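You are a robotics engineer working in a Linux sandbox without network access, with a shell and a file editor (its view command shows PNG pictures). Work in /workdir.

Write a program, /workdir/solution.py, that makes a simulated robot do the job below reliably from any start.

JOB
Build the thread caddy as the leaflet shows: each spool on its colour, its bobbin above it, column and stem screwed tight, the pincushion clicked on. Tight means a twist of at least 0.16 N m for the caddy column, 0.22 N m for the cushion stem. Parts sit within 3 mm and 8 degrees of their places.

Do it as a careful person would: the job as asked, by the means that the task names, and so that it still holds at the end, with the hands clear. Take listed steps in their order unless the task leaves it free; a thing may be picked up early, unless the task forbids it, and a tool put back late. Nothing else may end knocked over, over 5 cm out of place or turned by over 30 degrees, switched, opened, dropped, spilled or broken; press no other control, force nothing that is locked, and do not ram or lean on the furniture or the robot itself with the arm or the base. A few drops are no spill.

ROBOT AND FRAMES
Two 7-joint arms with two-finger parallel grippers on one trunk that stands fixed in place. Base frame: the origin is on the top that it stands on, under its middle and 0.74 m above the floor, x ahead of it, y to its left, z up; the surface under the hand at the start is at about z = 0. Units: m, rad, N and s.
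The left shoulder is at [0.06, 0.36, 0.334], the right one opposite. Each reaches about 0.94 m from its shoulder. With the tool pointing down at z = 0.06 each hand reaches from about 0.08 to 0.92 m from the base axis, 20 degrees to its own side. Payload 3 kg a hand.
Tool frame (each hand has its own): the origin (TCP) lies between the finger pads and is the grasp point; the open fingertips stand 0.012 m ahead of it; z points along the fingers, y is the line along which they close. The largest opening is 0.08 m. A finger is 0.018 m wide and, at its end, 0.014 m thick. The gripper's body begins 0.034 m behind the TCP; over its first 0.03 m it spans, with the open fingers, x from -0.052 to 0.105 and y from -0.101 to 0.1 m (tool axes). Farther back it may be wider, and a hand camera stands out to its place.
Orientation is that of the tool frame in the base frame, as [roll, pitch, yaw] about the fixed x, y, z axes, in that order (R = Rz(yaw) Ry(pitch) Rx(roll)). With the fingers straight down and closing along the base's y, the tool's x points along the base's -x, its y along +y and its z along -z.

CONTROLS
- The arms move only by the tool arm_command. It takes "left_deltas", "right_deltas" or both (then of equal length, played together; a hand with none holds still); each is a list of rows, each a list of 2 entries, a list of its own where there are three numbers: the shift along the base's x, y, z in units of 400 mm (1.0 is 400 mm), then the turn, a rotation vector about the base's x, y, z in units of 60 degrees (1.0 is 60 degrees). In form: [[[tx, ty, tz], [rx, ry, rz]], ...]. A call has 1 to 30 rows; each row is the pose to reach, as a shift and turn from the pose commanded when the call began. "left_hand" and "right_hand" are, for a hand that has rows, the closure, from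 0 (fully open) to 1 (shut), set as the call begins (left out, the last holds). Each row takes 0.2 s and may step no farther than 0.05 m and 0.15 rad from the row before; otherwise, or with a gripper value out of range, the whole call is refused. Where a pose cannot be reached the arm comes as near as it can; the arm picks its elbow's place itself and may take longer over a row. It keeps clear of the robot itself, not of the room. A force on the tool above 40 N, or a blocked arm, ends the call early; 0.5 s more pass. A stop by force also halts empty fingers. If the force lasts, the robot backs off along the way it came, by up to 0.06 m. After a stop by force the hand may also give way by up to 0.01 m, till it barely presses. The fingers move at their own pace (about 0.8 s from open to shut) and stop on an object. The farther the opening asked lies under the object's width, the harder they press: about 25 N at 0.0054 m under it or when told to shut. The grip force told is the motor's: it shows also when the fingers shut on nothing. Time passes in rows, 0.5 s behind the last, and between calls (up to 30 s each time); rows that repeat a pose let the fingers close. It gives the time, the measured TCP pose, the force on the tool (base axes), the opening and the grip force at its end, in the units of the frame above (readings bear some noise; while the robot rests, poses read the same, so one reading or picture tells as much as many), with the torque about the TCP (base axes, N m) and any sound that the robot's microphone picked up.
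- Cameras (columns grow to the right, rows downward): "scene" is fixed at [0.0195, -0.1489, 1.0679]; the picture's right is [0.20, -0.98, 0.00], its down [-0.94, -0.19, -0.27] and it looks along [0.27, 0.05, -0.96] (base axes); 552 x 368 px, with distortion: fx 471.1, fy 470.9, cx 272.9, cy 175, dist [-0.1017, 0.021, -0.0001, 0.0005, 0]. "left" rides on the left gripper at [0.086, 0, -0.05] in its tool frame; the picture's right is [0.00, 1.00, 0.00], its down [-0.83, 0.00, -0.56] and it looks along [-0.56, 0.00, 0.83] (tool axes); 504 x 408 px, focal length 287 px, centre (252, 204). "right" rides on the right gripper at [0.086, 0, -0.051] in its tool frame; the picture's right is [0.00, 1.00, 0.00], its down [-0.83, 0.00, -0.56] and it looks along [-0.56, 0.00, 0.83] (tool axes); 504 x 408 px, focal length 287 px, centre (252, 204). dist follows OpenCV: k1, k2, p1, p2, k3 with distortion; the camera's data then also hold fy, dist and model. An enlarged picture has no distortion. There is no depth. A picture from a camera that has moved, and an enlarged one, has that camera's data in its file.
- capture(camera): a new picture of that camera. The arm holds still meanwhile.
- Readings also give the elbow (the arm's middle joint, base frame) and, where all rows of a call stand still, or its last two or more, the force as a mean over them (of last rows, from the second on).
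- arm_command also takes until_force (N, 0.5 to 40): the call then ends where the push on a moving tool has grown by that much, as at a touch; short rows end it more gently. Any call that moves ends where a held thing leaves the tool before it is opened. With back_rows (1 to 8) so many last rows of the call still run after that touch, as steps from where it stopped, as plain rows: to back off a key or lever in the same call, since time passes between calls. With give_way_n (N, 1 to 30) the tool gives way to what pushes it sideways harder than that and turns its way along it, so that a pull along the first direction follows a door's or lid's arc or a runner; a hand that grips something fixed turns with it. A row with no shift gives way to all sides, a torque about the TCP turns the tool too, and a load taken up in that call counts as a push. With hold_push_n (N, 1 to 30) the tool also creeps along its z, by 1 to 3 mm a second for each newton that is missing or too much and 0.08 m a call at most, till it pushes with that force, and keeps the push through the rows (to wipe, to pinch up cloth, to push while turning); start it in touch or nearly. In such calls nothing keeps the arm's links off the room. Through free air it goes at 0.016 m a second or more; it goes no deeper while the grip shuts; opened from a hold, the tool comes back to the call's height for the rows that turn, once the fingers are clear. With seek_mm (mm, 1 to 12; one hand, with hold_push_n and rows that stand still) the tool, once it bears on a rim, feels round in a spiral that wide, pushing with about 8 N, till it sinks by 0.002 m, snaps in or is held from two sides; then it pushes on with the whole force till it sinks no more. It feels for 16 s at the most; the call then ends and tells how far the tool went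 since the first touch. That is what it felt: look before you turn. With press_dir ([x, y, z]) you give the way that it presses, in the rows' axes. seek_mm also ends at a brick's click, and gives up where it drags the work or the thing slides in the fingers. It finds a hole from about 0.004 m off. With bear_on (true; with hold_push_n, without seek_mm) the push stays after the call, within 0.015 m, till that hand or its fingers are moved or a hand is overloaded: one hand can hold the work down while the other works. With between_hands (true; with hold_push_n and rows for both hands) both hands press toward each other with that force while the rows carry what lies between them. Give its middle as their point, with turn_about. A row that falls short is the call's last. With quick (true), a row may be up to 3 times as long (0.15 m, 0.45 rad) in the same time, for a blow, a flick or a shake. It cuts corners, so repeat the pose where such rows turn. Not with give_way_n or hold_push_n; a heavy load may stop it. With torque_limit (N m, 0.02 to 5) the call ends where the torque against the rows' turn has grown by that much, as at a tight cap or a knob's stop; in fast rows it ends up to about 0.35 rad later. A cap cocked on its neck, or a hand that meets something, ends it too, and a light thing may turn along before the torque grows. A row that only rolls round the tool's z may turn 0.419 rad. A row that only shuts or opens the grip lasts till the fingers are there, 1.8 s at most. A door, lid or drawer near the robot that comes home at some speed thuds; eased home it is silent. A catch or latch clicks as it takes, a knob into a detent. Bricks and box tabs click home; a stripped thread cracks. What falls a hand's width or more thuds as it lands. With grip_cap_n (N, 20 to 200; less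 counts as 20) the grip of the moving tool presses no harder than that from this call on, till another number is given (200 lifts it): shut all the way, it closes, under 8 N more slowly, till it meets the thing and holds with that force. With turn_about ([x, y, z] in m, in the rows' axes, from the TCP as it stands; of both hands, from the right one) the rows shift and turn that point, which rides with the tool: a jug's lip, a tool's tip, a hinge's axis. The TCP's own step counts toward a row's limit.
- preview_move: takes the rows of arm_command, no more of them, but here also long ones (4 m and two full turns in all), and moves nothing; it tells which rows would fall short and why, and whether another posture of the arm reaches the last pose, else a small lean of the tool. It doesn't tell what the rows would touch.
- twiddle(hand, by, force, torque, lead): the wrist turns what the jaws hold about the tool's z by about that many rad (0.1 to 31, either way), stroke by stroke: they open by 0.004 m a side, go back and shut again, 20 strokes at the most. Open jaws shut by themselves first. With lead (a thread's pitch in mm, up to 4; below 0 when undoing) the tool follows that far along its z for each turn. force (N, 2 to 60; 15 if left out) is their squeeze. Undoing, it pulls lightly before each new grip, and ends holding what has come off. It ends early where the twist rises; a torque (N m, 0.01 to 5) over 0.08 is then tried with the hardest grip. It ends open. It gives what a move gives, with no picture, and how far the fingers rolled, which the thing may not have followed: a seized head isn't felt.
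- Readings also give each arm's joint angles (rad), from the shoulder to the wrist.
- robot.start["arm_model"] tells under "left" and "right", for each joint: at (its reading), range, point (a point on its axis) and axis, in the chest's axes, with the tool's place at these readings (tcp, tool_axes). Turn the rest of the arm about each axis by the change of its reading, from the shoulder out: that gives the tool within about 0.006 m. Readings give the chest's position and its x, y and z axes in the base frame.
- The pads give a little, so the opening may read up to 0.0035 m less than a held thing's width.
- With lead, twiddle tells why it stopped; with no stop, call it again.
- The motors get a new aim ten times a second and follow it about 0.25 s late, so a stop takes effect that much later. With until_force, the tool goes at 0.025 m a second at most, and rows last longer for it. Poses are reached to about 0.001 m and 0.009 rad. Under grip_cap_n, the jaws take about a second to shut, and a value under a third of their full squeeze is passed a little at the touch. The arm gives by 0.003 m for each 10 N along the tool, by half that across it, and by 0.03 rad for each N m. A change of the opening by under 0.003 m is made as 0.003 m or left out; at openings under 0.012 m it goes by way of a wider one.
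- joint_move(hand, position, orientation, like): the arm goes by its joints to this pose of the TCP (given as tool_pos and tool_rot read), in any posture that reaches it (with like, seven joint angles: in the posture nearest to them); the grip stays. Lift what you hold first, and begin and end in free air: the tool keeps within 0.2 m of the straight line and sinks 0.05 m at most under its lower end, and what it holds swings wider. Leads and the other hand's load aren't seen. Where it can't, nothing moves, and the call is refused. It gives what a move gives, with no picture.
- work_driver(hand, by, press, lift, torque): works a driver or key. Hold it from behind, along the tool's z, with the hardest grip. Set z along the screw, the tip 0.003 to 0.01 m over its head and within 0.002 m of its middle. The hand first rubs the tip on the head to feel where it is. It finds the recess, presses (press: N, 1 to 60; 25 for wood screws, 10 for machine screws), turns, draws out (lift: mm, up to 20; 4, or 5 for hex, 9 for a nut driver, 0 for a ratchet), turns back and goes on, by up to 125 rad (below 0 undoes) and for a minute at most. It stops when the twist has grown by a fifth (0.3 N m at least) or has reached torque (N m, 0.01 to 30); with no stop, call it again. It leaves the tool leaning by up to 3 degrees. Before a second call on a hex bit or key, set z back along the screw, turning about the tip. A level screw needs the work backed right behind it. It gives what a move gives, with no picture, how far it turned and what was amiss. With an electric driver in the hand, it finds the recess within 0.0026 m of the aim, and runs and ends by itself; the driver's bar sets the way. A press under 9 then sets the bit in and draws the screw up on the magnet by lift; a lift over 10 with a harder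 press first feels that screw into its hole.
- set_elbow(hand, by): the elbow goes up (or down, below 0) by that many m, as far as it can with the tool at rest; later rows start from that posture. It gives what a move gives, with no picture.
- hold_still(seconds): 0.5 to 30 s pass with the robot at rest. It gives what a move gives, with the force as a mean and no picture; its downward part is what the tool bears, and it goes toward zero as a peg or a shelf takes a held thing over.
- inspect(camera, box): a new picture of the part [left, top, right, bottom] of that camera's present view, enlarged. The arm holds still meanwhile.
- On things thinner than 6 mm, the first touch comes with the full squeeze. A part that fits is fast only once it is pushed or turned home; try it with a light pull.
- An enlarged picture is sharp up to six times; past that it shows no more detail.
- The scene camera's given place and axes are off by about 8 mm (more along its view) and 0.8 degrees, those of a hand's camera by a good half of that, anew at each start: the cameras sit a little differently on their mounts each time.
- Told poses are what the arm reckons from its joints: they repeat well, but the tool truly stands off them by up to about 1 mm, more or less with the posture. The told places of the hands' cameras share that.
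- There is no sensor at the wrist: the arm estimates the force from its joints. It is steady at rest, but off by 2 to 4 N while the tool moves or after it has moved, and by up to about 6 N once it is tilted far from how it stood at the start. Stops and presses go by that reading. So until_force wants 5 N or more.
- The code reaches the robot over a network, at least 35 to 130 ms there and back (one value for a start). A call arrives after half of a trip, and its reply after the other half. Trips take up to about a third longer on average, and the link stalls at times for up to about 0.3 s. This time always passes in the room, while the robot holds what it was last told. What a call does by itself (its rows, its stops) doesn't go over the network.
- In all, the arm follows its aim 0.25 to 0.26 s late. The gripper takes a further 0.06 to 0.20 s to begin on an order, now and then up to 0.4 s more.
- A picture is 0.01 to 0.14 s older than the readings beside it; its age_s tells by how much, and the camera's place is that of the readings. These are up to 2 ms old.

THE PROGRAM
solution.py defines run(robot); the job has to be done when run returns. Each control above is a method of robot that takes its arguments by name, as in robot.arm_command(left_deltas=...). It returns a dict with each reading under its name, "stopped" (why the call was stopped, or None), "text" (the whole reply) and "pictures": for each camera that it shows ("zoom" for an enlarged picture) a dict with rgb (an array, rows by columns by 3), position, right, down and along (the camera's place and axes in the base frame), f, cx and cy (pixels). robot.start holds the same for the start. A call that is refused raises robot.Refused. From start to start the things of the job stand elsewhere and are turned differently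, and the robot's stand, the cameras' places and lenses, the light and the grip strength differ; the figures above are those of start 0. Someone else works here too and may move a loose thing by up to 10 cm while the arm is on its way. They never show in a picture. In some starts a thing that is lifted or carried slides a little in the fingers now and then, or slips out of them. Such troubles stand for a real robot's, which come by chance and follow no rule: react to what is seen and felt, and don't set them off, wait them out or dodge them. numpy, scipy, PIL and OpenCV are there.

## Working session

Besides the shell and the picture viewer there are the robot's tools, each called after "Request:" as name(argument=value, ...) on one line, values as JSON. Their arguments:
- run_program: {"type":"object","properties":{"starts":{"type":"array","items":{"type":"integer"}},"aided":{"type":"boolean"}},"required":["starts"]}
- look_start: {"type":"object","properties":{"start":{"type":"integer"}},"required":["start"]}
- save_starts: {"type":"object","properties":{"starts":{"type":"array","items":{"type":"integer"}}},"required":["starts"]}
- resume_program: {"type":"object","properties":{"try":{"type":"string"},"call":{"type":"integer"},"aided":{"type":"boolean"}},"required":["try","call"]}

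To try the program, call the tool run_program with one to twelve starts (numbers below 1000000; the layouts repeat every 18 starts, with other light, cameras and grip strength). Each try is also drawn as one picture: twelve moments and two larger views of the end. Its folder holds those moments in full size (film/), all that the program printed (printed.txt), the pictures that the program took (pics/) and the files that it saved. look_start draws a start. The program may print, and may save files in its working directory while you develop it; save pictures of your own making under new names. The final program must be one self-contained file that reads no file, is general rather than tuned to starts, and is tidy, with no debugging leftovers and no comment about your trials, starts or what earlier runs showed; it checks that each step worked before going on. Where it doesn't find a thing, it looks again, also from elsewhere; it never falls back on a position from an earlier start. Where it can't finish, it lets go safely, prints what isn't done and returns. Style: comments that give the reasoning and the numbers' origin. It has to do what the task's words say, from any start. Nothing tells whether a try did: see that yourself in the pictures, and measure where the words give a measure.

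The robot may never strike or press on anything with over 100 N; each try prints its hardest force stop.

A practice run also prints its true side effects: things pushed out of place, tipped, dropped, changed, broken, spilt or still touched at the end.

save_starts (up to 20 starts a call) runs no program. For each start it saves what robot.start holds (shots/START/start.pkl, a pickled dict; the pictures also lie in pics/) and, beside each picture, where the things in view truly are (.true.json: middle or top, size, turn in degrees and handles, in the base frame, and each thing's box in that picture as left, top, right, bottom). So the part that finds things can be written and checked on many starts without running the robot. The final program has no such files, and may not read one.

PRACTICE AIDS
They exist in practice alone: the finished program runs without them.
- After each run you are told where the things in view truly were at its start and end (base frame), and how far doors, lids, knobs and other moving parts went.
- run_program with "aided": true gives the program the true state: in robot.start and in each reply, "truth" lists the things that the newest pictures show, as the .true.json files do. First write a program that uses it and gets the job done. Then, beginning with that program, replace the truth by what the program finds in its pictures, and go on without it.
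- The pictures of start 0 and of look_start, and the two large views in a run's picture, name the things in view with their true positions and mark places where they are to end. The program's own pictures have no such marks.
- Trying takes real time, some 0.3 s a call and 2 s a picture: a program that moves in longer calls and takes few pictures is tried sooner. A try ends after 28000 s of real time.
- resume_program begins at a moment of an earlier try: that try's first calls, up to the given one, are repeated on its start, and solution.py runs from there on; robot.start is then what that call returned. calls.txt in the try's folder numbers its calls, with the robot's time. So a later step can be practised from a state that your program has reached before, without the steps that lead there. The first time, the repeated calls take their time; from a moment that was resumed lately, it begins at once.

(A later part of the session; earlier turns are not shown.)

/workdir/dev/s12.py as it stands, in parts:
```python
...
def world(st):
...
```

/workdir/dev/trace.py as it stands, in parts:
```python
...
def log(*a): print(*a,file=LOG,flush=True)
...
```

```bash
cd /workdir/runs/011_start3; grep -v "joint\|shot" log.txt | cut -c1-200 | head -230; head -5 calls.txt
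```

```text
  c1 t2 l arm_c  -> [521.9 152.1 400.9] gap 79.9 F[ 0.1  0.8 -0.7] g0   
  c2 t3 r arm_c  -> [ 474.7 -298.4  400.7] gap 79.9 F[-0.6  0.3 -0.3] g0   
survey 137.87148523330688 [array([-2.99, -0.51, -2.91, -0.25, -0.22,  0.46]), array([ 3.52, -2.4 ,  5.85,  0.56, -0.42, -0.04])]
base [298.2 92.6 0.7 | ax 0.0 0.0 | yaw -6.7]
column [475.7 414.3 4.0 | ax 0.0 0.0 | yaw 0.6]
teal spool [345.2 -92.1 4.0 | ax 0.0 0.0 | yaw 2.3]
green spool [379.0 266.4 4.0 | ax 0.0 0.0 | yaw -0.1]
yellow spool [397.9 421.8 4.0 | ax 0.0 0.0 | yaw -0.7]
orange spool [453.6 260.9 4.0 | ax 0.0 0.0 | yaw 0.7]
red spool [285.9 -86.8 4.0 | ax 0.0 0.0 | yaw -1.5]
teal bobbin [299.0 437.1 4.0 | ax 0.0 0.0 | yaw 0.6]
green bobbin [245.1 -67.6 4.0 | ax 0.0 0.0 | yaw -1.3]
yellow bobbin [156.0 -221.7 0.0 | ax 0.0 0.0 | yaw 2.6]
orange bobbin [255.6 -172.8 4.0 | ax 0.0 0.0 | yaw -0.9]
red bobbin [329.6 330.5 4.0 | ax 0.0 0.0 | yaw -2.0]
tier [360.4 -217.5 4.0 | ax 0.0 0.0 | yaw -7.1]
stem [409.8 -102.4 4.0 | ax 0.0 0.0 | yaw 0.2]
pink spool [334.5 289.5 4.0 | ax 0.0 0.0 | yaw 1.3]
purple spool [343.2 399.7 4.0 | ax 0.0 0.0 | yaw 2.4]
blue spool [388.6 344.1 4.0 | ax 0.0 0.0 | yaw 1.8]
pink bobbin [287.1 384.0 4.0 | ax 0.0 0.0 | yaw -0.9]
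purple bobbin [287.3 289.5 4.0 | ax 0.0 0.0 | yaw 1.7]
blue bobbin [207.7 -150.7 4.0 | ax 0.0 0.0 | yaw 1.1]
cushion [467.1 344.1 4.0 | ax 0.0 0.0 | yaw -0.0]
===== orange spool 0
cost 0.26094168024837266 [453.6 260.9 49.0 | ax 0.0 -0.0 | yaw 170.0]
  c54 t108 l arm_c {'left_hand': 0.5125} -> [292.6 101.2 196.7] gap 38.9 F[ 0.  -0.9 -1.3] g0   
located [454.9 260.3 4.0 | ax 0.0 0.0 | yaw -0.7]
  c57 t111 l arm_c  -> [454.3 259.3  79.6] gap 38.9 F[-0.1 -0.8  0. ] g0   
  c58 t112 l arm_c  -> [454.9 260.7  78.5] gap 38.9 F[ 0.5  0.1 -0.6] g0   
  c59 t113 l arm_c  -> [455.5 259.6  78.6] gap 38.9 F[ 0.2 -1.3 -0.3] g0   
located [455.1 260.4 4.3 | ax 0.0 0.0 | yaw -2.8]
  c61 t114 l arm_c  -> [454.8 260.9  79.4] gap 38.9 F[ 1.1 -1.2 -0.1] g0   
  c62 t114 l arm_c  -> [454.8 260.6  79.3] gap 38.9 F[ 0.3  0.6 -0.3] g0   
  c63 t115 l arm_c  -> [455.5 259.7  78.5] gap 38.9 F[ 0.5 -1.1 -1.6] g0   
  c64 t117 l arm_c {'until_force': 7} -> [455.2 260.6  49.3] gap 38.9 F[ 0.6 -1.4  1. ] g0   
left 0.00018606387504835944
  c65 t119 l arm_c {'left_hand': 1.0} -> [455.2 260.6  49.4] gap 28.3 F[ 0.4 -1.3  1.2] g40   
expected [0.14 -0.43 45.14 | sw -0.1 side 0.3]
  c66 t120 l arm_c  -> [454.6 260.5  89.5] gap 28.3 F[ 0.4 -0.6 -1.5] g40   
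hold [-0.12 0.21 45.28 | sw -0.2 side 0.3] 0.7373627947107176 [454.6 260.4 44.2 | ax 0.5 0.6 | yaw -2.3]
  c68 t122 l arm_c  -> [454.8 260.2  59.5] gap 28.3 F[ 1.2 -0.5  0.5] g40   
  c69 t124 l arm_c {'until_force': 7} -> [455.3 259.9  49.5] gap 28.3 F[ 0.5 -1.   0.6] g40   
left 0.0007355856221601417
  c70 t124 l arm_c {'left_hand': 0.5125} -> [455.3 259.9  49.4] gap 39.1 F[ 0.4 -0.9  0. ] g0   
  c71 t126 l arm_c  -> [453.  261.7 163.4] gap 39.1 F[ 1.  -0.5 -1.5] g0   
after [454.9 259.6 4.2 | ax 0.0 0.0 | yaw -4.8]
===== orange spool 0.2
cost 0.6118638098876146 [454.9 259.6 49.2 | ax 7.3 8.7 | yaw -130.0]
  c73 t128 l arm_c {'left_hand': 0.5125} -> [453.3 261.6 163.2] gap 39.1 F[ 0.8 -0.5 -1.4] g0   
located [455.1 259.7 4.1 | ax 0.0 0.0 | yaw -7.5]
  c76 t132 l arm_c  -> [455.3 259.5  79.4] gap 39.1 F[-0.5 -0.6  0.8] g0   
  c77 t133 l arm_c  -> [454.8 259.6  79.3] gap 39.1 F[ 0.5 -0.9  1. ] g0   
  c78 t134 l arm_c  -> [455.8 260.   78.7] gap 39.1 F[ 0.7 -1.   0.2] g0   
located [455.2 260.2 4.2 | ax 0.0 0.0 | yaw -7.1]
  c80 t135 l arm_c  -> [454.2 260.   79.5] gap 39.1 F[ 1.  -1.5 -0.6] g0   
  c81 t136 l arm_c  -> [455.6 259.7  79.3] gap 39.1 F[ 0.  -0.9  0.2] g0   
  c82 t137 l arm_c  -> [455.3 260.6  78.2] gap 39.1 F[ 0.2 -0.4  1.3] g0   
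  c83 t139 l arm_c {'until_force': 7} -> [455.3 260.5  49.3] gap 39.1 F[0.5 0.  1.7] g0   
left 0.0003093201265086342
  c84 t141 l arm_c {'left_hand': 1.0} -> [455.3 260.5  49.4] gap 28.3 F[0.4 0.  1.7] g40   
expected [9.12 0.17 44.29 | sw -11.3 side -0.3]
  c85 t142 l arm_c  -> [454.7 259.9  89.4] gap 28.3 F[ 0.3 -0.1  0. ] g40   
hold [8.82 -0.27 44.26 | sw -11.4 side 0.3] 0.7949675372122356 [455.0 260.0 44.3 | ax -0.3 -0.0 | yaw -7.2]
  c87 t143 l arm_c  -> [455.2 260.4  59.1] gap 28.3 F[ 0.3 -0.4  0.8] g40   
  c88 t144 l arm_c  -> [455.  260.3  59.3] gap 28.3 F[ 0.2 -0.4  0.9] g40   
  c89 t145 l arm_c  -> [455.  260.1  59.2] gap 28.3 F[0.4 0.2 0.1] g40   
  c90 t147 l arm_c {'until_force': 7} -> [455.4 259.7  49.2] gap 28.3 F[-0.1 -1.1  1.6] g40   
left 0.0006913545700536391
  c91 t148 l arm_c {'left_hand': 0.5125} -> [455.3 259.7  49.1] gap 39.1 F[ 0.  -1.3  0.7] g0   
  c92 t150 l arm_c  -> [454.7 260.2 164.3] gap 39.1 F[ 0.2 -0.5 -0.8] g0   
after [455.4 259.6 4.2 | ax 0.0 0.0 | yaw -8.6]
===== green spool 0.45
cost 0.39883226560236057 [379.0 266.4 49.0 | ax -19.1 16.0 | yaw -40.0]
  c94 t151 l arm_c {'left_hand': 0.5125} -> [454.9 260.2 164. ] gap 39.1 F[ 0.2 -0.5 -1. ] g0   
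located [379.5 266.7 4.1 | ax 0.0 0.0 | yaw -0.1]
  c101 t164 l arm_c  -> [379.5 267.1  79.7] gap 39.1 F[-1.4  0.   1.1] g0   
  c102 t165 l arm_c  -> [379.6 266.8  79.5] gap 39.1 F[-1.  -0.1  0.5] g0   
  c103 t166 l arm_c  -> [379.6 265.9  78.1] gap 39.1 F[-1.3 -0.2  0.3] g0   
located [380.1 266.5 4.6 | ax 0.0 0.0 | yaw -0.1]
  c105 t167 l arm_c  -> [379.7 266.8  79.8] gap 39.1 F[-1.6 -0.7 -0.2] g0   
  c106 t167 l arm_c  -> [380.5 266.9  78.9] gap 39.1 F[-2.   0.4  0.9] g0   
  c107 t168 l arm_c  -> [380.4 266.7  78.9] gap 39.1 F[-1.7  0.3  0.7] g0   
  c108 t170 l arm_c {'until_force': 7} -> [380.1 266.1  49.9] gap 39.1 F[-0.8  0.   0.1] g0   
left 0.0004649079761277887
  c109 t172 l arm_c {'left_hand': 1.0} -> [380.  266.1  49.9] gap 28.3 F[-1.2  0.1  0.3] g40   
expected [19.55 -0.37 40.85 | sw -25.8 side 0.0]
  c110 t173 l arm_c  -> [379.6 266.1  89.1] gap 28.3 F[-1.4 -0.2 -0.3] g40   
hold [19.84 -0.31 40.86 | sw -25.5 side 0.4] 0.7628267990168558 [380.0 266.1 43.7 | ax -0.2 -0.3 | yaw 0.5]
  c112 t175 l arm_c  -> [380.1 267.1  60.3] gap 28.3 F[-1.3  0.3 -0.6] g40   
  c113 t176 l arm_c  -> [379.5 266.7  60.4] gap 28.3 F[-1.4 -0.3 -0.3] g40   
  c114 t176 l arm_c  -> [379.5 266.8  60.3] gap 28.3 F[-1.8 -0.4  0.1] g40   
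  c115 t178 l arm_c {'until_force': 7} -> [380.3 266.1  49.8] gap 28.3 F[-1.7 -0.5  4.4] g41   
left 0.0007838613419977467
  c116 t179 l arm_c {'left_hand': 0.5125} -> [380.2 265.9  48.8] gap 39.1 F[-2.  -0.2  0.8] g0   
  c117 t181 l arm_c  -> [378.6 266.7 163.6] gap 39.1 F[ 0.1  0.4 -0.7] g0   
after [380.2 266.0 4.4 | ax 0.0 0.0 | yaw -0.1]
===== blue spool -0.45
cost 0.7160634755815595 [388.6 344.1 49.0 | ax -8.5 23.4 | yaw 110.0]
  c119 t182 l arm_c {'left_hand': 0.5125} -> [378.9 266.7 163.3] gap 39.1 F[ 0.   0.4 -0.1] g0   
located [389.3 343.6 4.0 | ax 0.0 0.0 | yaw 1.8]
  c125 t191 l arm_c  -> [388.9 343.9  78.2] gap 39.1 F[-1.2 -0.9  0.4] g0   
  c126 t192 l arm_c  -> [389.1 343.2  79.5] gap 39.1 F[-1.9 -0.8  0.4] g0   
  c127 t193 l arm_c  -> [390.2 343.7  79.3] gap 39.1 F[-0.9  0.   0.2] g0   
located [389.4 343.8 4.0 | ax 0.0 0.0 | yaw 1.8]
  c129 t194 l arm_c  -> [388.8 344.2  78.3] gap 39.1 F[-0.4 -0.7  0.6] g0   
  c130 t195 l arm_c  -> [389.4 343.2  79.4] gap 39.1 F[ 0.1 -0.1  1.4] g0   
  c131 t196 l arm_c  -> [389.4 344.   79.2] gap 39.1 F[-0.9  0.2  0.9] g0   
  c132 t198 l arm_c {'until_force': 7} -> [389.6 343.7  48.5] gap 39.1 F[-0.4 -1.4  1.5] g0   
left 0.0005702096408793316
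  c133 t200 l arm_c {'left_hand': 1.0} -> [389.4 343.7  48.7] gap 28.3 F[-0.8 -0.3  2. ] g40   
expected [-19.21 0.21 40.32 | sw 25.6 side -0.2]
  c134 t201 l arm_c  -> [388.8 343.5  89.4] gap 28.6 F[-0.1 -0.2  0.5] g40   
hold [-19.18 0.49 40.43 | sw 25.3 side -0.3] 0.7761606010324851 [389.1 344.0 44.6 | ax -0.1 -0.6 | yaw 1.7]
  c136 t202 l arm_c  -> [389.7 344.1  58.4] gap 28.6 F[ 0.2 -0.1  1. ] g40   
  c137 t203 l arm_c  -> [389.8 344.3  58.3] gap 28.6 F[-1.1 -0.2  1.2] g39   
  c138 t204 l arm_c  -> [389.3 343.2  59.4] gap 28.6 F[0.2 1.2 0.2] g40   
  c139 t206 l arm_c {'until_force': 7} -> [388.6 343.4  48.8] gap 28.6 F[-0.4 -0.6  2.2] g40   
left 0.0008695923028114161
  c140 t207 l arm_c {'left_hand': 0.5125} -> [388.7 343.3  47.8] gap 39.6 F[-1.  -0.9 -0.1] g0   
  c141 t208 l arm_c  -> [388.4 344.6 164.7] gap 39.6 F[ 0.6 -0.2 -0.6] g0   
after [388.9 343.0 4.0 | ax 0.0 0.0 | yaw 1.8]
===== yellow spool 0.8
cost 1.9309516501976354 [397.9 421.8 49.0 | ax 7.1 -40.5 | yaw 100.0]
  c143 t210 l arm_c {'left_hand': 0.5125} -> [388.5 344.6 164.7] gap 39.6 F[ 0.6 -0.2 -0.4] g0   
located [398.5 420.7 4.0 | ax 0.0 0.0 | yaw -0.7]
  c149 t218 l arm_c  -> [399.2 421.   78.8] gap 39.6 F[-0.3  0.7 -0.8] g0   
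  c150 t218 l arm_c  -> [398.2 420.4  79.1] gap 39.6 F[ 0.1  0.2 -1.7] g0   
  c151 t219 l arm_c  -> [398.1 420.4  79. ] gap 39.6 F[0.  0.5 0.4] g0   
located [398.9 421.5 4.2 | ax 0.0 0.0 | yaw -2.0]
  c153 t220 l arm_c  -> [398.7 421.7  79.2] gap 39.6 F[ 1.4 -0.8 -0.8] g0   
  c154 t221 l arm_c  -> [399.9 422.1  79.1] gap 39.6 F[ 1.2  0.  -1.2] g0   
  c155 t222 l arm_c  -> [398.7 421.9  79.1] gap 39.6 F[ 1.6  0.4 -1.3] g0   
  c156 t224 l arm_c {'until_force': 7} -> [398.8 420.8  48.8] gap 39.6 F[-0.3  1.  -0.9] g0   
left 0.0007802821464542937
  c157 t226 l arm_c {'left_hand': 1.0} -> [398.6 420.9  48.7] gap 28.1 F[-0.2  1.4 -1.3] g40   
expected [32.44 0.24 30.44 | sw -46.2 side 0.1]
  c158 t227 l arm_c  -> [398.6 421.1  89.2] gap 28.1 F[-0.2  0.6 -1.6] g40   
hold [32.40 -0.01 30.36 | sw -46.1 side 0.1] 0.7054207706959641 [398.4 422.0 44.8 | ax 0.3 -0.4 | yaw -2.1]
  c160 t228 l arm_c  -> [399.2 421.9  59.1] gap 28.1 F[ 1.   0.9 -0.8] g40   
  c161 t229 l arm_c  -> [399.4 420.6  58.6] gap 28.1 F[ 0.9  0.3 -0.6] g40   
  c162 t230 l arm_c  -> [398.4 420.3  58.5] gap 28.1 F[ 1.2  1.1 -0.4] g39   
  c163 t232 l arm_c {'until_force': 7} -> [399.1 421.   48.7] gap 28.1 F[0.3 1.5 1.9] g40   
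left 0.0006370148202016868
  c164 t232 l arm_c {'left_hand': 0.5125} -> [398.9 421.1  47.7] gap 39.1 F[ 0.8  1.5 -1.6] g0   
  c165 t234 l arm_c  -> [396.9 421.7 194.3] gap 39.1 F[ 0.8 -0.4 -2.4] g0   
after [398.7 421.1 4.2 | ax 0.0 0.0 | yaw -2.0]
===== red bobbin 0
no way
===== red bobbin 0.4
no way
===== column 0.35
cost 0.3651349992213216 [475.7 414.3 95.0 | ax 3.4 -19.3 | yaw 100.0]
  c167 t237 l arm_c {'left_hand': 0.48750000000000004} -> [397.1 421.7 194. ] gap 42.0 F[ 0.7 -0.3 -2.4] g0   
located [476.3 414.0 4.1 | ax 0.0 0.0 | yaw 1.3]
  c170 t239 l arm_c  -> [476.1 414.2 151.4] gap 42.0 F[1.5 0.2 0. ] g0   
  c171 t240 l arm_c  -> [475.8 413.8 151.1] gap 42.0 F[ 1.9  0.3 -0.6] g0   
  c172 t241 l arm_c  -> [477.4 413.4 151. ] gap 42.0 F[ 0.2  1.2 -0.7] g0   
located [476.4 414.1 4.2 | ax 0.0 0.0 | yaw 2.7]
  c174 t242 l arm_c  -> [475.7 414.2 150.9] gap 42.0 F[ 0.7 -0.3 -1. ] g0   
  c175 t243 l arm_c  -> [477.  414.7 150.9] gap 42.0 F[-0.2  0.3 -0.3] g0   
  c176 t243 l arm_c  -> [476.3 414.  150.7] gap 42.0 F[ 0.9 -0.1 -0.2] g0   
  c177 t246 l arm_c {'until_force': 7} -> [476.  413.9  96.1] gap 42.0 F[ 0.4 -0.5 -0.4] g0   
left 0.0009628807261289629
  c178 t249 l arm_c {'left_hand': 1.0} -> [476.  413.8  95.9] gap 28.6 F[ 0.2 -0.5 -0.5] g39   
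expected [31.45 0.88 86.11 | sw -19.9 side -0.3]
  c179 t250 l arm_c  -> [476.4 413.9 134.7] gap 28.6 F[ 0.6  0.1 -1. ] g40   
hold [31.50 0.75 85.48 | sw -20.3 side -0.3] 0.7610234258215467 [477.1 414.1 43.6 | ax -0.3 -0.2 | yaw 2.5]
  c181 t251 l arm_c  -> [475.9 413.9 105.9] gap 28.6 F[ 0.4 -0.1 -1.7] g40   
  c182 t252 l arm_c  -> [476.6 414.4 104.8] gap 28.6 F[ 0.8  0.4 -0.7] g40   
  c183 t253 l arm_c  -> [475.9 413.9 105.9] gap 28.6 F[ 0.3 -0.1 -1. ] g40   
  c184 t254 l arm_c {'until_force': 7} -> [476.7 414.3  95.8] gap 28.6 F[ 0.6 -0.3  2.9] g40   
left 0.0011530298293714355
  c185 t256 l arm_c {'left_hand': 0.48750000000000004} -> [476.7 414.4  94.6] gap 40.6 F[0.7 0.6 0.3] g0   
  c186 t257 l arm_c  -> [474.6 415.  165. ] gap 40.6 F[ 1.3  0.1 -1.4] g0   
after [476.7 414.2 4.3 | ax 0.0 0.0 | yaw 3.7]
===== cushion 0.35
no way
===== stem 0.35
cost 0.16063883336116203 [409.8 -102.4 82.0 | ax -15.1 -12.6 | yaw 40.0]
  c190 t264 r arm_c {'right_hand': 0.275} -> [ 228.2 -792.7  407.7] gap 58.1 F[-1.   0.3  0.5] g0   
located [409.9 -103.1 4.3 | ax 0.0 0.0 | yaw 3.8]
  c195 t272 r arm_c  -> [ 410.6 -103.9  116.1] gap 58.1 F[-1.5 -0.7 -0.2] g0   
  c196 t273 r arm_c  -> [ 410.1 -103.   115.1] gap 58.1 F[-1.7 -0.4 -1.1] g0   
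  c197 t274 r arm_c  -> [ 409.1 -103.7  115. ] gap 58.1 F[-1.  -0.4 -0.7] g0   
located [410.1 -102.8 4.6 | ax 0.0 0.0 | yaw 3.8]
  c199 t274 r arm_c  -> [ 410.8 -102.2  115.3] gap 58.1 F[-0.7  0.1 -0.3] g0   
  c200 t275 r arm_c  -> [ 409.5 -102.3  115.2] gap 58.1 F[-1.4 -1.2  1. ] g0   
  c201 t276 r arm_c  -> [ 409.5 -103.4  115.1] gap 58.1 F[-1.2  0.2 -0.3] g0   
  c202 t278 r arm_c {'until_force': 7} -> [ 410.5 -102.4   83.1] gap 58.1 F[-0.6 -1.1  0.9] g0   
left 0.000748233661150763
  c203 t280 r arm_c {'right_hand': 1.0} -> [ 410.5 -102.3   83.2] gap 46.8 F[-0.5 -1.   1. ] g40   
expected [26.26 -0.47 74.04 | sw -20.0 side 0.5]
  c204 t281 r arm_c  -> [ 410.1 -102.5  122.5] gap 46.8 F[-1.4 -0.6 -1.4] g40   
hold [25.95 -0.17 73.68 | sw -19.8 side 0.2] 0.6738753120541356 [409.0 -102.8 44.4 | ax 0.6 -0.1 | yaw 3.8]
  c206 t283 r arm_c  -> [ 410.4 -102.4   92.8] gap 46.8 F[-1.7  0.2  0.3] g40   
  c207 t284 r arm_c  -> [ 410.2 -102.5   92.3] gap 46.8 F[-1.4 -0.9 -0.6] g40   
  c208 t284 r arm_c  -> [ 410.2 -102.5   93.2] gap 46.8 F[-0.7 -1.1 -0.6] g40   
  c209 t286 r arm_c {'until_force': 7} -> [ 411.3 -102.5   83. ] gap 46.8 F[-2.  -0.6  3.4] g40   
left 0.001159742687449869
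  c210 t288 r arm_c {'right_hand': 0.275} -> [ 411.3 -102.6   82. ] gap 57.6 F[-0.7 -0.1  0.6] g0   
  c211 t289 r arm_c  -> [ 409.5 -101.8  167. ] gap 57.6 F[-1.3 -0.8 -0.6] g0   
after [410.7 -102.8 4.6 | ax 0.0 0.0 | yaw 3.6]
===== tier 0
cost 0.3805731033701223 [387.5 -181.6 75.0 | ax 0.0 0.0 | yaw -130.0]
  c213 t292 r arm_c {'right_hand': 0.8125} -> [ 409.5 -101.8  167.1] gap 15.1 F[-1.2 -1.  -0.7] g0   
located [360.6 -217.8 4.2 | ax 0.0 0.0 | yaw -7.0]
  c217 t299 r arm_c  -> [ 386.9 -182.3  106.6] gap 15.1 F[-0.4 -0.4  0.9] g0   
  c218 t300 r arm_c  -> [ 388.  -181.6  107.1] gap 15.1 F[-1.5 -0.2  0.3] g0   
  c219 t301 r arm_c  -> [ 388.  -181.8  108. ] gap 15.1 F[-0.2 -0.3  0. ] g0   
located [360.8 -217.2 4.5 | ax 0.0 0.0 | yaw -7.0]
  c221 t302 r arm_c  -> [ 388.  -181.8  106.2] gap 15.1 F[-1.1 -0.7 -0.7] g0   
  c222 t303 r arm_c  -> [ 387.6 -181.   107.6] gap 15.1 F[-0.9 -0.3  0.4] g0   
  c223 t304 r arm_c  -> [ 388.1 -181.6  107.5] gap 15.1 F[-0.4 -0.4 -0.3] g0   
  c224 t306 r arm_c {'until_force': 7} -> [ 387.8 -180.7   75.6] gap 15.1 F[-1.4 -0.6  0.2] g0   
left 0.0006437141147026878
  c225 t308 r arm_c {'right_hand': 1.0} -> [ 387.8 -180.7   75.6] gap 4.3 F[-1.2  0.2  0.7] g40   
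expected [45.37 -2.65 71.12 | sw 0.0 side -0.1]
  c226 t309 r arm_c  -> [ 387.2 -181.7  115.8] gap 4.3 F[-0.4  0.  -1.4] g40   
hold [45.18 -2.66 71.60 | sw -0.1 side -0.2] 0.9279441160406624 [360.3 -218.1 44.2 | ax 0.1 0.1 | yaw -6.7]
  c228 t310 r arm_c  -> [ 388.3 -180.3   85.7] gap 4.3 F[-1.1 -0.6 -0.8] g40   
  c229 t311 r arm_c  -> [ 387.5 -181.6   86.5] gap 4.3 F[-1.5  0.5 -0.9] g40   
  c230 t312 r arm_c  -> [ 387.1 -180.7   86.1] gap 4.3 F[-0.8 -0.3 -1.2] g40   
  c231 t314 r arm_c {'until_force': 7} -> [ 388.  -181.2   75.8] gap 4.3 F[-1.3 -0.6 -0.8] g40   
left 0.0005893203032138193
  c232 t315 r arm_c {'right_hand': 0.8125} -> [ 387.9 -181.2   75.7] gap 15.4 F[-1.7 -0.5 -0.1] g0   
  c233 t316 r arm_c  -> [ 387.5 -181.5  175.7] gap 15.4 F[-1.6 -0.5 -1.3] g0   
after [360.6 -217.6 4.2 | ax 0.0 0.0 | yaw -6.6]
===== tier 0.3
cost 0.19853087082762128 [378.4 -258.9 75.2 | ax -14.7 -8.5 | yaw 30.0]
1 1.6 s arm_command
2 3.0 s arm_command
3 5.6 s joint_move
4 7.4 s joint_move
5 9.1 s joint_move
```

```bash
cd /workdir/runs; for d in 010_* 011_*; do echo $d $(stat -c '%y' $d/shot000.pkl $d/film.png | cut -c12-19); done; tail -3 011_start3/calls.txt; grep joint 011_start3/log.txt | awk '{print}' | cut -c1-120 | sed -n '1,12p'; grep -c dq 011_start3/log.txt; grep dq 011_start3/log.txt | cut -c1-150
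```

```text
010_start1 12:27:11 00:00:00
010_start10 12:26:31 00:00:00
010_start11 12:25:56 00:00:00
010_start14 12:26:36 00:00:00
010_start16 12:26:32 00:00:00
010_start17 12:25:54 00:00:00
010_start2 12:25:58 00:00:00
010_start4 12:26:32 00:00:00
010_start6 12:27:10 00:00:00
010_start8 12:25:54 00:00:00
011_start3 12:49:31 00:00:00
254 342.7 s arm_command
255 344.3 s arm_command
256 344.5 s inspect
  c3 t6 r joint  -> [ 442.  -582.   404.1] gap 79.9 F[-0.1  0.1  0.1] g0   
  c4 t7 r joint  -> [ 227.5 -791.8  407.5] gap 79.9 F[ 0.2 -0.2 -0.4] g0   
  c5 t9 l joint  -> [399.6 450.2 359.8] gap 79.9 F[-1.1  0.5 -0.1] g0   
  c7 t12 l joint  -> [399.5 119.6 359.6] gap 79.9 F[-1.5  0.6 -0.4] g0   
  c9 t14 l joint  -> [419.5  69.5 355.7] gap 79.9 F[-0.1 -0.7  0.1] g0   
  c10 t17 l joint  -> [419.4  -0.4 370. ] gap 79.9 F[ 1.1  0.1 -0.3] g0   
  c12 t19 l joint  -> [469.7 219.1 379.9] gap 79.9 F[ 1.2 -1.7  0.4] g0   
  c13 t20 l joint  -> [420.  400.1 370.1] gap 79.9 F[ 0.5 -0.1  0.1] g0   
  c15 t23 l joint  -> [386.7 611.8 394.4] gap 79.9 F[ 0.4 -0.1 -0.7] g0   
  c16 t25 l joint  -> [228.2 792.7 406.6] gap 79.9 F[ 1.4 -0.2 -0.3] g0   
  c17 t28 r joint  -> [ 412.3 -560.9  377.8] gap 79.9 F[ 0.  -0.6  1.3] g0   
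  c18 t30 r joint  -> [ 399.6 -300.4  360.3] gap 79.9 F[0.3 0.  0.5] g0   
2
  c168 t238 l joint  -> [475.6 414.6 165.1] gap 42.0 F[ 0.1  0.3 -0.4] g0 dq 0.16  
  c192 t268 r joint  -> [ 518.6 -348.2  244.5] gap 58.1 F[-0.7 -1.  -0.5] g0 dq 0.25  
```

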